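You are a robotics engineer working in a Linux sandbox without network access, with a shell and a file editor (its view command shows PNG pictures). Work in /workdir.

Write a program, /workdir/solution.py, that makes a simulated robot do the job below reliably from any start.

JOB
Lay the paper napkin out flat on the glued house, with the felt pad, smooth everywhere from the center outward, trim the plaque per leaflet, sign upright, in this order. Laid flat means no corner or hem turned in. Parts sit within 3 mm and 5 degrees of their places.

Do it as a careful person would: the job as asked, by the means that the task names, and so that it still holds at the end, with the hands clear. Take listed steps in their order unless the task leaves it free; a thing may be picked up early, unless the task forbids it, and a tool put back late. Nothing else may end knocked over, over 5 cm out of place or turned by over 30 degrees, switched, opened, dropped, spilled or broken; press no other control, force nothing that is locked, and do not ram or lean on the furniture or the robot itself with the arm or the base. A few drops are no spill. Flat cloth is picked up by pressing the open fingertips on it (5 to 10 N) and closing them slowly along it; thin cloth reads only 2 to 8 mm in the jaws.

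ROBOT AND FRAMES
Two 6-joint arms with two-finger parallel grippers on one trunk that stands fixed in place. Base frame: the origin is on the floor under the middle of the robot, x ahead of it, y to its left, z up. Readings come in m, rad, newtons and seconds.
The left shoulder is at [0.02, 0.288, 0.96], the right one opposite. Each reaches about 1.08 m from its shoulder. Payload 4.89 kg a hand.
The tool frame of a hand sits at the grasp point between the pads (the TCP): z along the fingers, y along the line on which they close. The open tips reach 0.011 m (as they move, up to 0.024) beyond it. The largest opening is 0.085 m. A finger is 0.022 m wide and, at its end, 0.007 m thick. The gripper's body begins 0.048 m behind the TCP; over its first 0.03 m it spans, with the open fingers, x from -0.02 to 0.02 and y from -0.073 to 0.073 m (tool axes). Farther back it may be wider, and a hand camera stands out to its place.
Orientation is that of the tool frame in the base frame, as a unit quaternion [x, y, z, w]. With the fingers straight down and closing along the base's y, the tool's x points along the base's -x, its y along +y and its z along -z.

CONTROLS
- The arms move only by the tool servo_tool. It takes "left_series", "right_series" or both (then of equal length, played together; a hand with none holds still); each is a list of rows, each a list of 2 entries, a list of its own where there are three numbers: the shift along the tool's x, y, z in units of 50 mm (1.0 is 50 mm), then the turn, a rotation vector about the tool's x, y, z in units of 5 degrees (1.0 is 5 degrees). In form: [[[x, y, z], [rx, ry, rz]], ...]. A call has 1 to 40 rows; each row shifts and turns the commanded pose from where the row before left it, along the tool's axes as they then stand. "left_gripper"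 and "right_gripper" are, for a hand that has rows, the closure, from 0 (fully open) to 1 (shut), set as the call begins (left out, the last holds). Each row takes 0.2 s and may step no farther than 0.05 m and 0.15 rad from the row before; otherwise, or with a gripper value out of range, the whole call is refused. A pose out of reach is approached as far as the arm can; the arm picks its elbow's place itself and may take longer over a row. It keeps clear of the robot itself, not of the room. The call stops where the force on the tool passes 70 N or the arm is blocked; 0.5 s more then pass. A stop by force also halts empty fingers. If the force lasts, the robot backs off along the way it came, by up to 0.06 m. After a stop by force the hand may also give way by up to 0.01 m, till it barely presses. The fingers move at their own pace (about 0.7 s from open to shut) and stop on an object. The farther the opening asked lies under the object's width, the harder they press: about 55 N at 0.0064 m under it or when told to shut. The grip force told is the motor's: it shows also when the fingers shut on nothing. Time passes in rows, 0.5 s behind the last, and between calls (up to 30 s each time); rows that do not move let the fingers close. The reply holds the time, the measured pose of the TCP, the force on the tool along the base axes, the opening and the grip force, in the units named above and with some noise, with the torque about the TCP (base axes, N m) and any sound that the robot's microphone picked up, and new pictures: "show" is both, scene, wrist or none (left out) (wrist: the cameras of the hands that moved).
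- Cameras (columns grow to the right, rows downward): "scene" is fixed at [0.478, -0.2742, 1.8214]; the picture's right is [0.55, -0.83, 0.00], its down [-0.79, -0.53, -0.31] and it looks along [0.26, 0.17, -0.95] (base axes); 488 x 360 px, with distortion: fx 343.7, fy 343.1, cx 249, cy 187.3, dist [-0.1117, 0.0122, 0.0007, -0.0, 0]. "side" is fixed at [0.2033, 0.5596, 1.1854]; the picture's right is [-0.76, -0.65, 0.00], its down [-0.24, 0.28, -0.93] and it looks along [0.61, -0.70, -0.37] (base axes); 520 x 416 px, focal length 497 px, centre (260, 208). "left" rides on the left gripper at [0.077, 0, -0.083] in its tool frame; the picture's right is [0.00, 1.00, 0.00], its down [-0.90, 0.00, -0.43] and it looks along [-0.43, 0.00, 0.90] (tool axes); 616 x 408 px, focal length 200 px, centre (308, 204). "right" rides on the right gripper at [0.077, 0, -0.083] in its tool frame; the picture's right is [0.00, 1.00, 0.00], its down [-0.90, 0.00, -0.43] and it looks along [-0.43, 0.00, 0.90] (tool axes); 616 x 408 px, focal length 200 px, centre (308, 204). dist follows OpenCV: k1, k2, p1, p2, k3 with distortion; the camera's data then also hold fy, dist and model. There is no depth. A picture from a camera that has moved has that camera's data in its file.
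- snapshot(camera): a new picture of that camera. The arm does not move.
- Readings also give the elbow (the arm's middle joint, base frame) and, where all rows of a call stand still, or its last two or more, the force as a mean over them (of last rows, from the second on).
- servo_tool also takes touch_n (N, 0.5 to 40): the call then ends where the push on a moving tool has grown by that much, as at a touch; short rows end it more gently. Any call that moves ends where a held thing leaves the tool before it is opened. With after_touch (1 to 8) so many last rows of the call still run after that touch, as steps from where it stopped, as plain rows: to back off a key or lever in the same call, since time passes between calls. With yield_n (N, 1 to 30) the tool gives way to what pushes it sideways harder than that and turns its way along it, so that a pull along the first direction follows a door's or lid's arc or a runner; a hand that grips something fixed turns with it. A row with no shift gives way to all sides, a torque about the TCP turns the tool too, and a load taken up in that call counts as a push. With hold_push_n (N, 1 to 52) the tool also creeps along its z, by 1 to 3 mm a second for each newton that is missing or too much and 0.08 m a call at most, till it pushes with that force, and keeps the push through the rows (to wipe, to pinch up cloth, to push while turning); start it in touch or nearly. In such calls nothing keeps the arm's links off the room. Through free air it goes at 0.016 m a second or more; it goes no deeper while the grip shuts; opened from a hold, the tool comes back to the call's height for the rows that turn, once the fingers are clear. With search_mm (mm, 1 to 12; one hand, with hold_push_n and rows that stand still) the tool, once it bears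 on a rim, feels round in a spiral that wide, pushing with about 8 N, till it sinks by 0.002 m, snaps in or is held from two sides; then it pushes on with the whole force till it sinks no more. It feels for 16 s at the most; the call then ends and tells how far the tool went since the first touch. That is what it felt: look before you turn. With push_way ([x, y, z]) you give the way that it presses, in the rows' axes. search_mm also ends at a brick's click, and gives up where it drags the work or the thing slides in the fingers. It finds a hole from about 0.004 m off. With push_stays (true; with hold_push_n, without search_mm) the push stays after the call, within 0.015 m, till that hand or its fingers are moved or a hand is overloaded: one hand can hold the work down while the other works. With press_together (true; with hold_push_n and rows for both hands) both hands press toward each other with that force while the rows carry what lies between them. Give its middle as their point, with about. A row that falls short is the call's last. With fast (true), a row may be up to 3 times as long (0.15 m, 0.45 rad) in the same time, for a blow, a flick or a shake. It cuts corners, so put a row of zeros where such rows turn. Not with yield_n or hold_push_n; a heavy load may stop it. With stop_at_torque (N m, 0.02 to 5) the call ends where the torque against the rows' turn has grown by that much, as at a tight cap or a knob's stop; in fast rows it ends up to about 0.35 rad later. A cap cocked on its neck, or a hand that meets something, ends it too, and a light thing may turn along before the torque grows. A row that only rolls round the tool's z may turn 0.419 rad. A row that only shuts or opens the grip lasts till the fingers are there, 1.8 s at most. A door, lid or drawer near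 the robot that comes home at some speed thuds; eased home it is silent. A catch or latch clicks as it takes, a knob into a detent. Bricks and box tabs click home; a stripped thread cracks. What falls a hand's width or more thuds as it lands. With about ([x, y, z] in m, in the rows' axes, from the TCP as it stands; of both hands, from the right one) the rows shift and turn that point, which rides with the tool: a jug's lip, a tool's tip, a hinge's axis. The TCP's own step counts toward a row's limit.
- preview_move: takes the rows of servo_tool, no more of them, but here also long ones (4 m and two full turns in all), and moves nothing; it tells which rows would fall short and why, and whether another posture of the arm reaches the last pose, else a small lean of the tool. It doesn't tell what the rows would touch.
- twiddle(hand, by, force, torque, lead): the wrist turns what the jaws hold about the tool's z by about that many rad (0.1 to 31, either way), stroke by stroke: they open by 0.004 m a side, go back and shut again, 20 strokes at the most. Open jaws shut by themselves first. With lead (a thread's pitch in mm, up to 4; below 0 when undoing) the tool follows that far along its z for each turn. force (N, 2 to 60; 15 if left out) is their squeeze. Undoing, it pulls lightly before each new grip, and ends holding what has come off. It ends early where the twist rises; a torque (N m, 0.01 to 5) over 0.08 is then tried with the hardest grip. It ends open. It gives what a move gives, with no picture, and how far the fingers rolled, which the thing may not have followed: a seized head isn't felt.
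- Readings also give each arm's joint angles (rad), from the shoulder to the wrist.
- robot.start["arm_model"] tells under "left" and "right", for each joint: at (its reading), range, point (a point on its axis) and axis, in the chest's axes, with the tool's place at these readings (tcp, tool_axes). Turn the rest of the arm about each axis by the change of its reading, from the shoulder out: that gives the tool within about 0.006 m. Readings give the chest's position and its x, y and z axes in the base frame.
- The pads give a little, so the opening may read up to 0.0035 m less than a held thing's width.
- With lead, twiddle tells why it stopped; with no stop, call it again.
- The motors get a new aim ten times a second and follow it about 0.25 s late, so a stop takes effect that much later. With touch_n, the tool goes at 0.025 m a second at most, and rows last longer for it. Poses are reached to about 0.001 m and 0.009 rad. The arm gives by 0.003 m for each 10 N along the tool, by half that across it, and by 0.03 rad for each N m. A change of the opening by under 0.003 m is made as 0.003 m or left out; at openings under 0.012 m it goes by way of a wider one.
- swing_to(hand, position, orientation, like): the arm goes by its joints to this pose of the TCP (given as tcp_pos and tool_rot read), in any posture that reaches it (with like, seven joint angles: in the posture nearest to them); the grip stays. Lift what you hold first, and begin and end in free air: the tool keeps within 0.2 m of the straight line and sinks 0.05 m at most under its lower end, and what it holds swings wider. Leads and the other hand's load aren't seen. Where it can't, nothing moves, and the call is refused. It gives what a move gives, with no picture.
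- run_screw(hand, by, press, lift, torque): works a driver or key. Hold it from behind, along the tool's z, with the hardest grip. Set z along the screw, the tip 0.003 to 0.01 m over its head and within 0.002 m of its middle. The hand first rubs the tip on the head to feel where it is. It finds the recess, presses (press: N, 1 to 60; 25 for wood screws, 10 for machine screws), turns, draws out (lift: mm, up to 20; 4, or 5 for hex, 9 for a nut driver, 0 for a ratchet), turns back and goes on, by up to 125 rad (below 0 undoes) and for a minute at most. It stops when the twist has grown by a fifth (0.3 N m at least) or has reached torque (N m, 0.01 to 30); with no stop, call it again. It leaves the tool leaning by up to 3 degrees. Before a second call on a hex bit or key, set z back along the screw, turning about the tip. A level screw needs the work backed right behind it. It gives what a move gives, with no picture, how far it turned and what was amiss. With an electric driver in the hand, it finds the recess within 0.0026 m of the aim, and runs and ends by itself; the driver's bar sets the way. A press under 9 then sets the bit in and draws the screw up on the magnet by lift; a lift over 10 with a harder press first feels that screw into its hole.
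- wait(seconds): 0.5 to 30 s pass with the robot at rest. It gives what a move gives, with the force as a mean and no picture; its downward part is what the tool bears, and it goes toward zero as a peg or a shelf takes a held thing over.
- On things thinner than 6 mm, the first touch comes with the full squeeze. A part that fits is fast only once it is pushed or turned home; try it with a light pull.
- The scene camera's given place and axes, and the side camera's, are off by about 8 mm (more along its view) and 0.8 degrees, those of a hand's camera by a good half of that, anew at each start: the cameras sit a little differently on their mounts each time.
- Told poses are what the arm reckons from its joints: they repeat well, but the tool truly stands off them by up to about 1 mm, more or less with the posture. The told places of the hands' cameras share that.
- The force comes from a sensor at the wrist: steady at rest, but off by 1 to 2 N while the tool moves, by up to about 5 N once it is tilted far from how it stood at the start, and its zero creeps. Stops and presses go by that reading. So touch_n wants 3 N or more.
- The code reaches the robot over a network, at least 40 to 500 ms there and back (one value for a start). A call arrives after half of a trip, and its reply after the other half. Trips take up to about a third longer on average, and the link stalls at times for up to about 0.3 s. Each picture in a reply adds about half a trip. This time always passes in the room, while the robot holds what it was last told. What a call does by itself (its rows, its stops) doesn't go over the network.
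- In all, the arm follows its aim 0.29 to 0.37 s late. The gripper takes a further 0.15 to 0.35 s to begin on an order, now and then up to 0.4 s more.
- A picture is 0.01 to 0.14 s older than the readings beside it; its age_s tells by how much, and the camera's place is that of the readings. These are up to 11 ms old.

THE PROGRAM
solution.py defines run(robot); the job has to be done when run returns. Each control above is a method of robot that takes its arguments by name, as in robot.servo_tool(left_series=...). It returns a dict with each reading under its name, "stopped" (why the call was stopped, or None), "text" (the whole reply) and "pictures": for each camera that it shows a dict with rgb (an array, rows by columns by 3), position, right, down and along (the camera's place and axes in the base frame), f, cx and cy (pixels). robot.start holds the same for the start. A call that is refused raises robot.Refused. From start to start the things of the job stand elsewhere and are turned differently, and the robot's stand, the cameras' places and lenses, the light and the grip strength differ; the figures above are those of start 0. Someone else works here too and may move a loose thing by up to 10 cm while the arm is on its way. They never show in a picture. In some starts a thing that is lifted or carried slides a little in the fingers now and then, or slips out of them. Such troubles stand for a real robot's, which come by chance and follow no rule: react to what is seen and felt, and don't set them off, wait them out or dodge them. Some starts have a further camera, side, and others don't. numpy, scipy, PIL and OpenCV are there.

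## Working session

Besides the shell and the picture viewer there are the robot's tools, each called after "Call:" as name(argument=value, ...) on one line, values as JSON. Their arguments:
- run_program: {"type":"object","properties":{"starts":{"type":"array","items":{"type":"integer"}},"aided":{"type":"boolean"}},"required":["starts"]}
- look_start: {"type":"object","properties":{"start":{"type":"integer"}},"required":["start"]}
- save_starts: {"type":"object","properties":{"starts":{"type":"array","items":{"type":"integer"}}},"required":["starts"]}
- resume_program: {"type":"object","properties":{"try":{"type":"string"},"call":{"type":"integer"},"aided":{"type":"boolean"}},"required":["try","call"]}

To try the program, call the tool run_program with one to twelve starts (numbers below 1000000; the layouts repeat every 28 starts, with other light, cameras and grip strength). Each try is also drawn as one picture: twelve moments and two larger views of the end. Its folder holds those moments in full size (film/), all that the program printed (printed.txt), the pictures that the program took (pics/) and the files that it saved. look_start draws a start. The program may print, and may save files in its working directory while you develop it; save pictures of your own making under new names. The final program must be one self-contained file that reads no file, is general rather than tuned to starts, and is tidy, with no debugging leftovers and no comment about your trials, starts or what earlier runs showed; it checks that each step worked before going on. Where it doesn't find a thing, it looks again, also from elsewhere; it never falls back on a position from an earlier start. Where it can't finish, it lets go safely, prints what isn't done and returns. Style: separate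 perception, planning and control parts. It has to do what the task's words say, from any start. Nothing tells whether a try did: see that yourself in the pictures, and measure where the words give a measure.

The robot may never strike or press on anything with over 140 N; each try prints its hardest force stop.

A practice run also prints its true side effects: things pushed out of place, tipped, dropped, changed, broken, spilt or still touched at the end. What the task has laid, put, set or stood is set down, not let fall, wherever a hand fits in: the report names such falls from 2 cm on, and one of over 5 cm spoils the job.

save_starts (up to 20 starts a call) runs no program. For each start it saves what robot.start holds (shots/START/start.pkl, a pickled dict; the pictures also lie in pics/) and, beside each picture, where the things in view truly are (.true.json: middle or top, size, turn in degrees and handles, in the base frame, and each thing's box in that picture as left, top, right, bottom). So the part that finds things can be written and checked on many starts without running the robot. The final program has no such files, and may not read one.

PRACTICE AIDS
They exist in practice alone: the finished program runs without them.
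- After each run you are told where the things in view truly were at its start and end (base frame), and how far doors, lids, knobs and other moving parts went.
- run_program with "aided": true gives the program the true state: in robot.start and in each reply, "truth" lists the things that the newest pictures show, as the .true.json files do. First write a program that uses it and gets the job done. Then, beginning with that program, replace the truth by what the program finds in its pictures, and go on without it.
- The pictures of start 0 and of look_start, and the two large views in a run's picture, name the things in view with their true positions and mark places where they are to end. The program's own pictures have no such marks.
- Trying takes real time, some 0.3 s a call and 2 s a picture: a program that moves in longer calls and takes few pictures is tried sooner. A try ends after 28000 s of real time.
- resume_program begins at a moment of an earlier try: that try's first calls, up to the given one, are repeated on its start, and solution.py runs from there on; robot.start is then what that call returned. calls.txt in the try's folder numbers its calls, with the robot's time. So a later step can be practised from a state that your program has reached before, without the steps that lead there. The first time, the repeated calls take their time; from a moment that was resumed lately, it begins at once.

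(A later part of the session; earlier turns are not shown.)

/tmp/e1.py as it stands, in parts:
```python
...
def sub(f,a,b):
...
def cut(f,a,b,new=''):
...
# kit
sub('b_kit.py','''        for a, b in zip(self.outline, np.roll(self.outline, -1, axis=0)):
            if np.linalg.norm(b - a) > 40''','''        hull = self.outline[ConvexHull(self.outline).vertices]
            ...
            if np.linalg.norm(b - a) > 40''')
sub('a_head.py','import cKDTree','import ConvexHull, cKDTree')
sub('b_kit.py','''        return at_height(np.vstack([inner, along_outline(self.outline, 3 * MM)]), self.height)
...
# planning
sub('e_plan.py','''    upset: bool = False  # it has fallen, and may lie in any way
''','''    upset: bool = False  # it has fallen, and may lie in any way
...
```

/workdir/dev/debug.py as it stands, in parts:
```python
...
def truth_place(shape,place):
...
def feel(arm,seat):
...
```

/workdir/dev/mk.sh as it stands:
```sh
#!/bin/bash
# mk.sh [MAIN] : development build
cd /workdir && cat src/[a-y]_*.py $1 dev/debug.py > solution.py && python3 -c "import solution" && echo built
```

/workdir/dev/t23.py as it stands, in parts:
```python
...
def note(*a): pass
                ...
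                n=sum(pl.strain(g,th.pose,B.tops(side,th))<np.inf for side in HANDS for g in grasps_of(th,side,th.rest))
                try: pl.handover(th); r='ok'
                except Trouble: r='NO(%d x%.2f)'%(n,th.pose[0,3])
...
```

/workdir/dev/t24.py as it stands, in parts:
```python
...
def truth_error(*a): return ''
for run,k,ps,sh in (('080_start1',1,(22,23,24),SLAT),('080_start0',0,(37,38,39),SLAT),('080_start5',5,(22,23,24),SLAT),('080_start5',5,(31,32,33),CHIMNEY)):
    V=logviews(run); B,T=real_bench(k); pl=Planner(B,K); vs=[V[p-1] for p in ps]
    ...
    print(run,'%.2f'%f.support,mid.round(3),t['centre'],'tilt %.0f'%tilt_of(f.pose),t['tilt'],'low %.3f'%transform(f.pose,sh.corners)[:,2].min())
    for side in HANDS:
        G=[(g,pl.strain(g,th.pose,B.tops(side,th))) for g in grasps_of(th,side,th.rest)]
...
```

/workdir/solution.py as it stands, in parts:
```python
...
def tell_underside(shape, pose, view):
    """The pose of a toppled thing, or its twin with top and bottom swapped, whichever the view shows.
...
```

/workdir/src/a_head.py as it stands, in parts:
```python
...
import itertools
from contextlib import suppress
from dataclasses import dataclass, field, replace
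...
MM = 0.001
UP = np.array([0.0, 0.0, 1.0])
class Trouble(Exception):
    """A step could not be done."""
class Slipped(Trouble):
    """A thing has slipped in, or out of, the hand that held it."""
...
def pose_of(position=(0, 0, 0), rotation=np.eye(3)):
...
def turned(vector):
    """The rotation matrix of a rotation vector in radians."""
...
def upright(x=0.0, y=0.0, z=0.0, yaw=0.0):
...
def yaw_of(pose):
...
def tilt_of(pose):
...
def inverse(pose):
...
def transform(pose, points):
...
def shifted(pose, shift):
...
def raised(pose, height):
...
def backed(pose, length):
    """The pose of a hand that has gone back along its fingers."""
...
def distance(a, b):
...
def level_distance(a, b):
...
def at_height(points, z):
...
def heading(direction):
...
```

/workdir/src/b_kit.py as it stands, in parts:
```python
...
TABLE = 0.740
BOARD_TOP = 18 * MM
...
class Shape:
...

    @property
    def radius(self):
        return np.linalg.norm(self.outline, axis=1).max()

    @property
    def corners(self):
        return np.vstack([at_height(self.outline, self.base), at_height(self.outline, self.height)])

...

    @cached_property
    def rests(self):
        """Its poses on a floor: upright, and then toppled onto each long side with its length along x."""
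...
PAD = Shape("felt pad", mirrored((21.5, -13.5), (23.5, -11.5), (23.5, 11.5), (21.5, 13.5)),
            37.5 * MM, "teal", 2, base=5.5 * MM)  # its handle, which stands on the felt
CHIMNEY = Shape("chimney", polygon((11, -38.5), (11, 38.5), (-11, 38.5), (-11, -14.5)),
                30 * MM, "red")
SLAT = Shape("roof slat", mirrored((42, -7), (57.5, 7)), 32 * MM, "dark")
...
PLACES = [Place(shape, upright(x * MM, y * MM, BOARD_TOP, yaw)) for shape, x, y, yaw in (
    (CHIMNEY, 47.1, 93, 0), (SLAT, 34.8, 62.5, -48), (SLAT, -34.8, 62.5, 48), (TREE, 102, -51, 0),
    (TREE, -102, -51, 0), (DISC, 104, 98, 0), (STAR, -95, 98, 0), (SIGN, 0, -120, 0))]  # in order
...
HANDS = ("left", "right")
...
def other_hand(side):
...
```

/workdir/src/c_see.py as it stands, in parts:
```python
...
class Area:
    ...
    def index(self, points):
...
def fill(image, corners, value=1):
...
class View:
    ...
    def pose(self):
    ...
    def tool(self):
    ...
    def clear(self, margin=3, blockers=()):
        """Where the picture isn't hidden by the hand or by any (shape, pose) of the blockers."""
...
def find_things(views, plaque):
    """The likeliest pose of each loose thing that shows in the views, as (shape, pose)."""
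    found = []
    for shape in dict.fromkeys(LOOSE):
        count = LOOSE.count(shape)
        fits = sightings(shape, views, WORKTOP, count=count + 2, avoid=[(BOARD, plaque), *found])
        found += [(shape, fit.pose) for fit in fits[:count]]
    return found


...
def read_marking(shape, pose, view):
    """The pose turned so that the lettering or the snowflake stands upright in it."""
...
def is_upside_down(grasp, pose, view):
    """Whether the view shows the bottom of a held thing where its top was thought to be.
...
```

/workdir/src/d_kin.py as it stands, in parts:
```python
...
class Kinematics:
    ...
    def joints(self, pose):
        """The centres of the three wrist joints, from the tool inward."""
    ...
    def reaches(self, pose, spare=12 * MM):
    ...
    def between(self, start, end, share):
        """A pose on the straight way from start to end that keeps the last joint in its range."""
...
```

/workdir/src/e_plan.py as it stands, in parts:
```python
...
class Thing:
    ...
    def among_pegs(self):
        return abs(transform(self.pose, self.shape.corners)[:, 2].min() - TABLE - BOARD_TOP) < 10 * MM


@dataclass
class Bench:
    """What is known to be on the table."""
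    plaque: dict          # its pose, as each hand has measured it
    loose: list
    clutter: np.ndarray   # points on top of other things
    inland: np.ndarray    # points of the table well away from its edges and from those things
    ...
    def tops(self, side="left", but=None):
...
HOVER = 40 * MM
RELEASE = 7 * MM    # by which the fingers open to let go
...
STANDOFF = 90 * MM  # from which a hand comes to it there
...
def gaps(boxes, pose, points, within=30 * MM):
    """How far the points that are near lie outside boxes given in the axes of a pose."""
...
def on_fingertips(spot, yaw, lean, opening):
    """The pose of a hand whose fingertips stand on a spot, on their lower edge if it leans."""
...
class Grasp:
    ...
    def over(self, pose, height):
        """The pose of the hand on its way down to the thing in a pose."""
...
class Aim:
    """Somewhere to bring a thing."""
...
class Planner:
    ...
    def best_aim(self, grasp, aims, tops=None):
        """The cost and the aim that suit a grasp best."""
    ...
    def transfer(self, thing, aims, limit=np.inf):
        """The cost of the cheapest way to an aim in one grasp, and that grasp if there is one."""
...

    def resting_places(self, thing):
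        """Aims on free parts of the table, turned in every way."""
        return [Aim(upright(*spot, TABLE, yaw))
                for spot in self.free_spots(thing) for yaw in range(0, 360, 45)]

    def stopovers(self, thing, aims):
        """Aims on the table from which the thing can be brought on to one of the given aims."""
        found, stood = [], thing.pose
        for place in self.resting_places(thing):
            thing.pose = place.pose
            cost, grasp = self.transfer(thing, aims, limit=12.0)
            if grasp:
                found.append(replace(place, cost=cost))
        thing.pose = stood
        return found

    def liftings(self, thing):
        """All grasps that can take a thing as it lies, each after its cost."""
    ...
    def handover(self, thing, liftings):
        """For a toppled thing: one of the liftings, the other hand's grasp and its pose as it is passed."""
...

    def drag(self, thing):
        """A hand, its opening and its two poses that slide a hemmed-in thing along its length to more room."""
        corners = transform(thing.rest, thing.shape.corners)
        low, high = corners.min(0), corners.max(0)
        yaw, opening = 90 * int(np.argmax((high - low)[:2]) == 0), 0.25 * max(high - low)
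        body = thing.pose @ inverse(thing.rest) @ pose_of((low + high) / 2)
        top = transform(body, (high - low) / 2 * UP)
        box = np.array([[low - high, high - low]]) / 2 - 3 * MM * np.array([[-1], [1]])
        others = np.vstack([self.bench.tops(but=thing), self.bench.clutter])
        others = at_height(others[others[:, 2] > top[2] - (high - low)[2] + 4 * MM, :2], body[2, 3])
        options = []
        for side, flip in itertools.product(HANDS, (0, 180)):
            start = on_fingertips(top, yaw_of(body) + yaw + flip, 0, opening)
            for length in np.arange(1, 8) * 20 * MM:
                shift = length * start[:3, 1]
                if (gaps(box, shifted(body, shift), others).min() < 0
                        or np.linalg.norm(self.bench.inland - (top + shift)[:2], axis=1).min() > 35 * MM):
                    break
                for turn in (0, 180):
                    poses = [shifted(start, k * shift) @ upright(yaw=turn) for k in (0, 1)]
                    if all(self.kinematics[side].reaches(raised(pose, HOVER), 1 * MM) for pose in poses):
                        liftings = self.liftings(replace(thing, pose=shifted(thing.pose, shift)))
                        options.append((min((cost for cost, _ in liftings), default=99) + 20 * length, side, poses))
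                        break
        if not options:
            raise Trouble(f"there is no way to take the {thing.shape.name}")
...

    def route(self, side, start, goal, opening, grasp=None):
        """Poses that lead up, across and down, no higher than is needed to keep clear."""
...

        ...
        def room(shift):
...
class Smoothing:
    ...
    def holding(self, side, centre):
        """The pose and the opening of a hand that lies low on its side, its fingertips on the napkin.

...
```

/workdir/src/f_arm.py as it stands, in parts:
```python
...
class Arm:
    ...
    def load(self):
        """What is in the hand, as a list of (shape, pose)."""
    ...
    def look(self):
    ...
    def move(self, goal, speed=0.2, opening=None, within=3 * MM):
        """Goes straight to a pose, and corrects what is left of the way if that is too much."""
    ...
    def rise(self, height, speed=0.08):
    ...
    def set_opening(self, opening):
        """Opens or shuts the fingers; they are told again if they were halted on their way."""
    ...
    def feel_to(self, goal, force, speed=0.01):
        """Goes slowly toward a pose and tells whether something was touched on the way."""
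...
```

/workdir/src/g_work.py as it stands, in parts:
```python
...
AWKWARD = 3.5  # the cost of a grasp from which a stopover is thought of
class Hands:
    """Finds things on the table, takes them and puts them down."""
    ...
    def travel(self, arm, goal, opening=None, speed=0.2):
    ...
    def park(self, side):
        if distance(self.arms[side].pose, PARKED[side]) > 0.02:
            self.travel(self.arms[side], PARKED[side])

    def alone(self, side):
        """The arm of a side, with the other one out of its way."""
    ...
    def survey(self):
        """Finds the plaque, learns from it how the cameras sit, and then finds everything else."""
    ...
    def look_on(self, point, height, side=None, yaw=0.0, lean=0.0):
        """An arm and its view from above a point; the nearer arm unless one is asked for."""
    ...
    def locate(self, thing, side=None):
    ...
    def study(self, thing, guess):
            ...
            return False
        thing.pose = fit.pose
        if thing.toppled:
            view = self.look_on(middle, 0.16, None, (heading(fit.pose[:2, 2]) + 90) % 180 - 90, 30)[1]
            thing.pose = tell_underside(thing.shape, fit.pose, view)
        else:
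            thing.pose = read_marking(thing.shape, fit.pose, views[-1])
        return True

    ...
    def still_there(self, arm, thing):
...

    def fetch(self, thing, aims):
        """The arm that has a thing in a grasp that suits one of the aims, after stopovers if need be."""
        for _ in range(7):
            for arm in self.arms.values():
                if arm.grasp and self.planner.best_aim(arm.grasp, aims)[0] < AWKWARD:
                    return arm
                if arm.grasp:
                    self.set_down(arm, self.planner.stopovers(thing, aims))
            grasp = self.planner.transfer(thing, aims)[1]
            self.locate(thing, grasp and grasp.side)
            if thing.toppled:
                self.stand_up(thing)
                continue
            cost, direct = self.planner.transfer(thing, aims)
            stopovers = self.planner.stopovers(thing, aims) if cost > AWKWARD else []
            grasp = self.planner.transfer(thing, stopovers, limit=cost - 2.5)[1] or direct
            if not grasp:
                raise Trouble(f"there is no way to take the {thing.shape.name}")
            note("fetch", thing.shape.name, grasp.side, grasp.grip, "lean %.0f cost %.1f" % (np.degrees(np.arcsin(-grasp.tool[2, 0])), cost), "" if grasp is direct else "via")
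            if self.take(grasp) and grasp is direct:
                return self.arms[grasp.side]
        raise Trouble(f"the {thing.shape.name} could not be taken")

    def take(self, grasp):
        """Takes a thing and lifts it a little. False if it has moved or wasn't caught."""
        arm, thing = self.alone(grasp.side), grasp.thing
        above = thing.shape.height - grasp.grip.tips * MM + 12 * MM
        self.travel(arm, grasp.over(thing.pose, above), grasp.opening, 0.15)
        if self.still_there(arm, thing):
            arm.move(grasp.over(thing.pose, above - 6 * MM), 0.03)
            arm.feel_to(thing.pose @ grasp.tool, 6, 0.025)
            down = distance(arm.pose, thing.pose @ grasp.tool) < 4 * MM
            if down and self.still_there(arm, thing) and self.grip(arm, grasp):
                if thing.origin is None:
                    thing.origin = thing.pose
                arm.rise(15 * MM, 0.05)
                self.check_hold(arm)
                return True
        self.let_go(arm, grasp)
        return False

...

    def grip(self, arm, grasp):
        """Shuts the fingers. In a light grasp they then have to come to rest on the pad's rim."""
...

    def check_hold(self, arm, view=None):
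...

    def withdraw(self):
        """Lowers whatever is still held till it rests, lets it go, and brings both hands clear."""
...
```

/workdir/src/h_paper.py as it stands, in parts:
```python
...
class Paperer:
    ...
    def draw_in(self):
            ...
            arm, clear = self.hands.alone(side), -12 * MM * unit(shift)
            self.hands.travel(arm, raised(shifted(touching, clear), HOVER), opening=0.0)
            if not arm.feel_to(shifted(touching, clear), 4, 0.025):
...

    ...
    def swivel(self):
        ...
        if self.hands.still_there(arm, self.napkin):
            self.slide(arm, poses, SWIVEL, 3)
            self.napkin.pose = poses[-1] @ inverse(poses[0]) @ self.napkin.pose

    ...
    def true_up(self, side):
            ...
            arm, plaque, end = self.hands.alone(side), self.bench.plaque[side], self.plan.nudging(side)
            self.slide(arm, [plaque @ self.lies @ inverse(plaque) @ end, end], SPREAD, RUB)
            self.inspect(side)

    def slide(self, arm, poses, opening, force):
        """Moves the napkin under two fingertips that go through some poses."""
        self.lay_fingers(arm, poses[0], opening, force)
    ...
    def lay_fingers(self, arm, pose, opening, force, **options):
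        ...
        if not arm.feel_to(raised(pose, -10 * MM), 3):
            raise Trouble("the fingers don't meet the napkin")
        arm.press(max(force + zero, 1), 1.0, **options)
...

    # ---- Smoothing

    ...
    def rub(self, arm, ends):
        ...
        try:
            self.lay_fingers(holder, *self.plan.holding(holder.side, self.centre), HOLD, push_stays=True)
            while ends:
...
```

```bash
cd /workdir && cat > /tmp/e2.py <<'E'
exec(open('/tmp/e1.py').read().split('# kit')[0])
cut('e_plan.py','    def drag(self','    def route(self','''    def drag(self, thing):
        """A hand, its poses and its opening that slide a hemmed-in thing along its length to more room."""
        low, high = np.percentile(transform(thing.rest, thing.shape.corners), (0, 100), axis=0)
        size = high - low
        body = thing.pose @ inverse(thing.rest) @ pose_of(low + size / 2)
        along, top = body[:3, size[:2].argmax()] * (1 - UP), transform(body, size / 2 * UP)
        others = np.vstack([self.bench.tops(but=thing), self.bench.clutter])
        others = at_height(others[others[:, 2] > top[2] - size[2] + 4 * MM, :2], body[2, 3])
        core, opening, options = np.array([[-0.4 * size, 0.4 * size]]), size.max() / 3, []
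        for way in (along, -along):
            for shift in np.arange(1, 8)[:, None] * 20 * MM * way:
                if (gaps(core, shifted(body, shift), others).min() < 0
                        or np.linalg.norm(self.bench.inland - (top + shift)[:2], axis=1).min() > 35 * MM):
                    break
                with thing.supposed(shifted(thing.pose, shift)):
                    options.append((min([99, *(cost for cost, _ in self.liftings(thing))])
                                    + 20 * np.linalg.norm(shift), shift))
        for _, shift in sorted(options, key=lambda option: option[0]):
            for side, yaw in itertools.product(HANDS, (90, -90)):
                poses = [on_fingertips(spot, heading(along) + yaw, 0, opening) for spot in (top, top + shift)]
                if all(self.kinematics[side].reaches(raised(pose, HOVER), 1 * MM) for pose in poses):
                    return side, poses, opening
        raise Trouble(f"there is no way to take the {thing.shape.name}")

''')
sub('a_head.py','import suppress','import contextmanager, suppress')
sub('e_plan.py','''TABLE - BOARD_TOP) < 10 * MM
''','''TABLE - BOARD_TOP) < 10 * MM

    @contextmanager
    def supposed(self, pose):
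        """Plans as if it had another pose."""
        true_pose, self.pose = self.pose, pose
        yield
        self.pose = true_pose
''')
sub('e_plan.py','''        found, stood = [], thing.pose
        for place in self.resting_places(thing):
            thing.pose = place.pose
            cost, grasp = self.transfer(thing, aims, limit=12.0)
            if grasp:
                found.append(replace(place, cost=cost))
        thing.pose = stood
        return found''','''        found = []
        for place in self.resting_places(thing):
            with thing.supposed(place.pose):
                cost, grasp = self.transfer(thing, aims, limit=12.0)
            if grasp:
                found.append(replace(place, cost=cost))
        return found''')
sub('e_plan.py','''    def resting_places(self, thing):
        """Aims on free parts of the table, turned in every way."""
        return [Aim(upright(*spot, TABLE, yaw))''','''    def resting_places(self, thing, rest=np.eye(4)):
        """Aims on free parts of the table, turned in every way."""
        return [Aim(upright(*spot, TABLE, yaw) @ rest)''')

# control
sub('g_work.py','''        thing.pose = fit.pose
        if thing.toppled:
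            view = self.look_on(middle, 0.16, None, (heading(fit.pose[:2, 2]) + 90) % 180 - 90, 30)[1]
            thing.pose = tell_underside(thing.shape, fit.pose, view)
        else:
            thing.pose = read_marking(thing.shape, fit.pose, views[-1])
        return True''','''        thing.pose = fit.pose if tilt_of(fit.pose) > 45 else read_marking(thing.shape, fit.pose, views[-1])
        return True''')
cut('g_work.py','    def fetch(self','    def grip(self','''    def fetch(self, thing, aims):
        """The arm that has a thing in a grasp that suits one of the aims, after stopovers if need be."""
        for _ in range(9):
            for arm in self.arms.values():
                if arm.grasp and self.planner.best_aim(arm.grasp, aims)[0] < AWKWARD:
                    return arm
                if arm.grasp:
                    self.set_down(arm, self.planner.stopovers(thing, aims))
            grasp = self.planner.transfer(thing, aims)[1]
            self.locate(thing, grasp and grasp.side)
            if thing.misses > 1:
                self.drag_free(thing)
            elif thing.toppled:
                self.stand_up(thing)
            else:
                cost, direct = self.planner.transfer(thing, aims)
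                stopovers = self.planner.stopovers(thing, aims) if cost > AWKWARD else []
                grasp = self.planner.transfer(thing, stopovers, limit=cost - 2.5)[1] or direct
                note("fetch", thing.shape.name, grasp and (grasp.side, grasp.grip, "lean %.0f cost %.1f" % (np.degrees(np.arcsin(-grasp.tool[2, 0])), cost)), "" if grasp is direct else "via")
                if not grasp:
                    self.drag_free(thing)
                elif self.take(grasp) and grasp is direct:
                    return self.arms[grasp.side]
        raise Trouble(f"the {thing.shape.name} could not be taken")

    def take(self, grasp):
        """Takes a thing and lifts it a little. False if it has moved or wasn't caught."""
        arm, thing, blocked = self.alone(grasp.side), grasp.thing, False
        above = max(thing.shape.height, np.ptp(thing.shape.corners @ grasp.up)) + (12 - grasp.grip.tips) * MM
        self.travel(arm, grasp.over(thing.pose, above), grasp.opening, 0.15)
        if self.still_there(arm, thing):
            arm.move(grasp.over(thing.pose, above - 6 * MM), 0.03)
            arm.feel_to(thing.pose @ grasp.tool, 6, 0.025)
            blocked = distance(arm.pose, thing.pose @ grasp.tool) > 4 * MM
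            if not blocked and self.still_there(arm, thing) and self.grip(arm, grasp):
                thing.origin, thing.misses = thing.pose if thing.origin is None else thing.origin, 0
                arm.rise(15 * MM, 0.05)
                self.check_hold(arm)
                return True
        self.let_go(arm, grasp)
        if blocked:
            note("BLOCKED", thing.shape.name)
            thing.misses += 1
            for other in self.bench.loose:
                if other is not thing and level_distance(other.pose, thing.pose) < 0.15:
                    self.locate(other)
        return False

    def drag_free(self, thing):
        """Slides a thing that the fingers don't get round, with their tips on top of it."""
        side, poses, opening = self.planner.drag(thing)
        note("DRAG", thing.shape.name, side, (poses[1] - poses[0])[:3, 3] / MM)
        self.slide(self.alone(side), poses, opening, 4)
        thing.pose, thing.misses, thing.upset = shifted(thing.pose, (poses[1] - poses[0])[:3, 3]), 0, True

    def stand_up(self, thing):
        """Lifts a toppled thing and passes it to the other hand, which can set it down upright."""
        plan = self.planner.handover(thing, self.planner.liftings(thing))
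        if not plan:
            self.drag_free(thing)
        elif self.take(plan[0]):
            first = plan[0]
            giver, taker = self.arms[first.side], self.arms[other_hand(first.side)]
            self.meet(*plan)
            if is_upside_down(first, giver.load[0][1], taker.look()):
                self.park(taker.side)
                first.tool = thing.shape.overturned @ first.tool
                plan = self.planner.handover(thing, [(0, first)])
                if plan:
                    self.meet(*plan)
            keeper = self.pass_on(giver, taker, plan[1]) if plan else giver
            rests = thing.shape.rests[1:] if keeper is giver else [np.eye(4)]
            self.set_down(keeper, [aim for rest in rests for aim in self.planner.resting_places(thing, rest)])

    def meet(self, first, second, pose):
        """Brings the thing to where it is passed, and the other hand before it."""
        note("pass", first.side, first.grip.x, second.grip.x, pose[:3, 3] / MM)
        giver, taker = self.arms[first.side], self.arms[second.side]
        self.travel(giver, pose @ first.tool, speed=0.1)
        self.travel(taker, backed(pose @ second.tool, STANDOFF), second.opening, 0.15)
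        taker.move(backed(giver.load[0][1] @ second.tool, 40 * MM), 0.05)

    def pass_on(self, giver, taker, grasp):
        """Gives the arm that has the thing afterwards; the other one is brought clear."""
        goal = giver.load[0][1] @ grasp.tool
        if not taker.feel_to(goal, 6, 0.025):
            taker.set_opening(0)
        taker.grasp = grasp
        note("passed", taker.opening, feel(taker, goal), giver.opening)
        keeper, spare = (taker, giver) if taker.holds else (giver, taker)
        width, spare.grasp = spare.grasp.width, None
        spare.set_opening(width + RELEASE)
        spare.move(backed(spare.pose, STANDOFF), 0.05)
        self.park(spare.side)
        return keeper

''')
sub('g_work.py','''                self.park(taker.side)
                first.tool''','''                taker.move(backed(taker.pose, STANDOFF))
                self.park(taker.side)
                first.tool''')
sub('b_kit.py','''    @cached_property
    def rests''','''    @property
    def overturned(self):
        """The turn that swaps its top and bottom and keeps a mirrored outline."""
        return pose_of(self.height * UP, turned([0, np.pi, 0]))

    @cached_property
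    def rests''')
moved=cut('h_paper.py','    def slide(self','    # ---- Smoothing')
moved=moved.replace('self.hands.travel','self.travel').replace('Moves the napkin under','Moves a thing under').replace('fingertips on the napkin','fingertips on a thing').replace("the fingers don't meet the napkin","the fingertips meet nothing")
sub('g_work.py','    def withdraw(self)',moved+'    def withdraw(self)')
sub('h_paper.py','self.slide(arm, poses','self.hands.slide(arm, poses')
sub('h_paper.py','self.slide(arm, [plaque','self.hands.slide(arm, [plaque')
sub('h_paper.py','            self.lay_fingers(holder','            self.hands.lay_fingers(holder')
E
python3 /tmp/e2.py && sed -i 's/pl.handover(th); r=/assert pl.handover(th,pl.liftings(th)); r=/; s/except Trouble: r=.NO/except AssertionError: r='"'"'NO/' dev/t23.py && python3 - <<'E'
s=open('/workdir/dev/t24.py').read()
s=s[:s.index("    for side in HANDS:")]+"""    t0=time.time(); L=pl.liftings(th); print('  liftings',len(L),min([99]+[c for c,g in L]), th.toppled and bool(pl.handover(th,L)),'%.1fs'%(time.time()-t0))
    try: s,p,o=pl.drag(th); print('  drag',s,(p[1]-p[0])[:3,3].round(3),p[0][:3,3].round(3),o,'%.1fs'%(time.time()-t0))
    except Trouble as e: print('  ',e)
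"""
open('/workdir/dev/t24.py','w').write(s)
E
python3 dev/t24.py; python3 dev/t23.py
```

```text
080_start1 0.82 [ 0.855 -0.11   0.765] [0.852, -0.11, 0.765] tilt 90 90 low 0.758
  liftings 182 0.04320096911037394 True 0.6s
  drag right [0.004 0.02  0.   ] [ 0.855 -0.11   0.795] 0.03833333333333334 3.4s
080_start0 0.96 [0.896 0.163 0.747] [0.897, 0.161, 0.747] tilt 90 90 low 0.740
  liftings 116 0.012852923666323457 True 0.4s
  drag left [ 0.018 -0.009  0.   ] [0.896 0.163 0.777] 0.03833333333333334 4.1s
080_start5 0.83 [ 0.728 -0.22   0.747] [0.727, -0.219, 0.747] tilt 90 90 low 0.740
  liftings 0 99 False 0.4s
  drag right [-0.   -0.02  0.  ] [ 0.728 -0.22   0.777] 0.03833333333333334 2.5s
080_start5 0.84 [0.684 0.086 0.773] [0.678, 0.083, 0.773] tilt 0 0 low 0.758
  liftings 73 3.0017490941812435 False 0.3s
  drag left [-0.036 -0.018  0.   ] [0.679 0.083 0.812] 0.025666666666666667 4.2s
roof slat 0b:ok 1b:ok 2t:ok 3t:ok 4b:ok 5t:ok 6b:up 7h:ok 8t:up 9t:ok 10t:ok 11t:ok 12t:ok 13t:ok 14b:ok 15t:ok 16b:up 17t:ok 18t:up 19t:ok 20b:up 21t:ok 22t:ok 23t:ok 24t:ok 25t:ok 26t:ok 27b:ok 32s
chimney 0b:ok 1t:ok 2t:ok 3t:ok 4t:ok 5b:up 6b:ok 7t:ok 8t:ok 9t:up 10b:ok 11t:ok 12b:ok 13b:ok 14t:ok 15t:ok 16b:ok 17t:up 18b:ok 19t:ok 20b:ok 21t:ok 22t:ok 23t:ok 24b:ok 25t:up 26t:ok 27b:ok 65s
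```

```bash
cd /workdir && cat > /tmp/e3.py <<'E'
exec(open('/tmp/e1.py').read().split('# kit')[0])
cut('e_plan.py','        others = np.vstack([self.bench.tops(but=thing), self.bench.clutter])\n        others = at_height','        for _, shift in sorted(options','''        others = np.vstack([self.bench.tops(but=thing), self.bench.clutter])
        others = at_height(others[others[:, 2] > top[2] - size[2] + 4 * MM, :2], body[2, 3])
        core, opening, options = np.array([[3 * MM - size / 2, size / 2 - 3 * MM]]), size.max() / 3, []
        for way in (along, -along):
            effort = 0.0
            for shift in np.arange(1, 11)[:, None] * 15 * MM * way:
                effort += 0.3 + 8 * (gaps(core, shifted(body, shift), others).min() < 0)
                if effort > 20 or np.linalg.norm(self.bench.inland - (top + shift)[:2], axis=1).min() > 35 * MM:
                    break
                with thing.supposed(shifted(thing.pose, shift)):
                    options.append((effort + min([99, *(cost for cost, _ in self.liftings(thing))]), shift))
''')
E
python3 /tmp/e3.py; python3 dev/t24.py | sed -n 7,12p
```

```text
080_start5 0.83 [ 0.728 -0.22   0.747] [0.727, -0.219, 0.747] tilt 90 90 low 0.740
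  liftings 0 99 False 0.4s
  drag right [-0.    -0.015  0.   ] [ 0.728 -0.22   0.777] 0.03833333333333334 4.9s
080_start5 0.84 [0.684 0.086 0.773] [0.678, 0.083, 0.773] tilt 0 0 low 0.758
  liftings 73 3.0017490941812435 False 0.3s
  drag left [0.04 0.02 0.  ] [0.679 0.083 0.812] 0.025666666666666667 5.4s
```

```bash
cd /workdir && cat > /tmp/d.py <<'E'
exec(open('dev/t24.py').read().replace("(('080_start1',1,(22,23,24),SLAT),('080_start0',0,(37,38,39),SLAT),('080_start5',5,(22,23,24),SLAT),('080_start5',5,(31,32,33),CHIMNEY))","(('080_start5',5,(22,23,24),SLAT),)"))
for t in B.loose: print(t.shape.name,t.pose[:2,3].round(3),round(yaw_of(t.pose)))
for s in range(1,9):
    with th.supposed(shifted(th.pose,[0,-.015*s,0])): print(s,min([99]+[c for c,g in pl.liftings(th)]),np.linalg.norm(B.inland-[.728,-.22-.015*s],axis=1).min().round(3),end='; ')
E
python3 /tmp/d.py
```

```text
080_start5 0.83 [ 0.728 -0.22   0.747] [0.727, -0.219, 0.747] tilt 90 90 low 0.740
  liftings 0 99 False 0.4s
  drag right [-0.    -0.015  0.   ] [ 0.728 -0.22   0.777] 0.03833333333333334 4.7s
felt pad [0.85  0.346] 143
roof slat [ 0.744 -0.22 ] 90
roof slat [ 0.778 -0.456] -169
chimney [ 0.709 -0.346] -44
tree [ 0.773 -0.193] -178
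tree [ 0.883 -0.365] 95
star [ 0.885 -0.195] -171
snowflake disc [0.726 0.334] 167
sign [ 0.692 -0.2  ] -87
1 0.058784030030003216 0.002; 2 0.05958519361780545 0.002; 3 0.059456757278503726 0.002; 4 0.05869381465798346 0.002; 5 0.05882357884731202 0.002; 6 0.05895323241744748 0.002; 7 0.059082772641017 0.002; 8 0.05921219680833807 0.002; 
```

```bash
cd /workdir && cat > dev/x_3.py <<'E'
RNG=[None]; DROPS=[0]
_hover=Hands.hover
def hover(H,arm,place_of):
    rng=RNG[0]; g=arm.grasp; sh=g.thing.shape
    if sh is not PAD and DROPS[0]<4 and rng.random()<(.55 if sh in (SLAT,CHIMNEY) else .25):
        DROPS[0]+=1; way=H.planner.route(arm.side,arm.pose,raised(place_of(),HOVER),arm.opening,g)
        arm.move(way[0],.1); mid=arm.kinematics.between(way[0],way[1],rng.uniform(.05,.95))
        arm.move(mid,.12)
        if sh in (SLAT,CHIMNEY):
            opts=[raised(mid@pose_of(rotation=turned([np.radians(s*(30 if sh is SLAT else 40)),0,0])),.008) for s in (-1,1)]
            opts=[o for o in opts if arm.kinematics.reaches(o)]
            if opts: arm.move(max(opts,key=lambda o:arm.kinematics.joints(o)[:,2].min()),.1)
        arm.grasp=None; arm.set_opening(g.width+.02); arm.grasp=g; note('DROPPED',sh.name); raise Slipped('test drop')
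    return _hover(H,arm,place_of)
Hands.hover=hover
def run(robot):
    H=Hands(robot); H.survey(); RNG[0]=np.random.default_rng(int(robot.start['pictures']['left']['rgb'].astype(int).sum()))
    try:
        Paperer(H).draw_in(); T=Trimmer(H)
        for place in PLACES: T.fill(place)
        note('DONE',*[truth_place(p.shape,p.pose) for p in PLACES])
    except Trouble as e: note('TROUBLE',e); print(e)
    H.withdraw()
E
dev/mk.sh dev/x_3.py
```

```text
built
```

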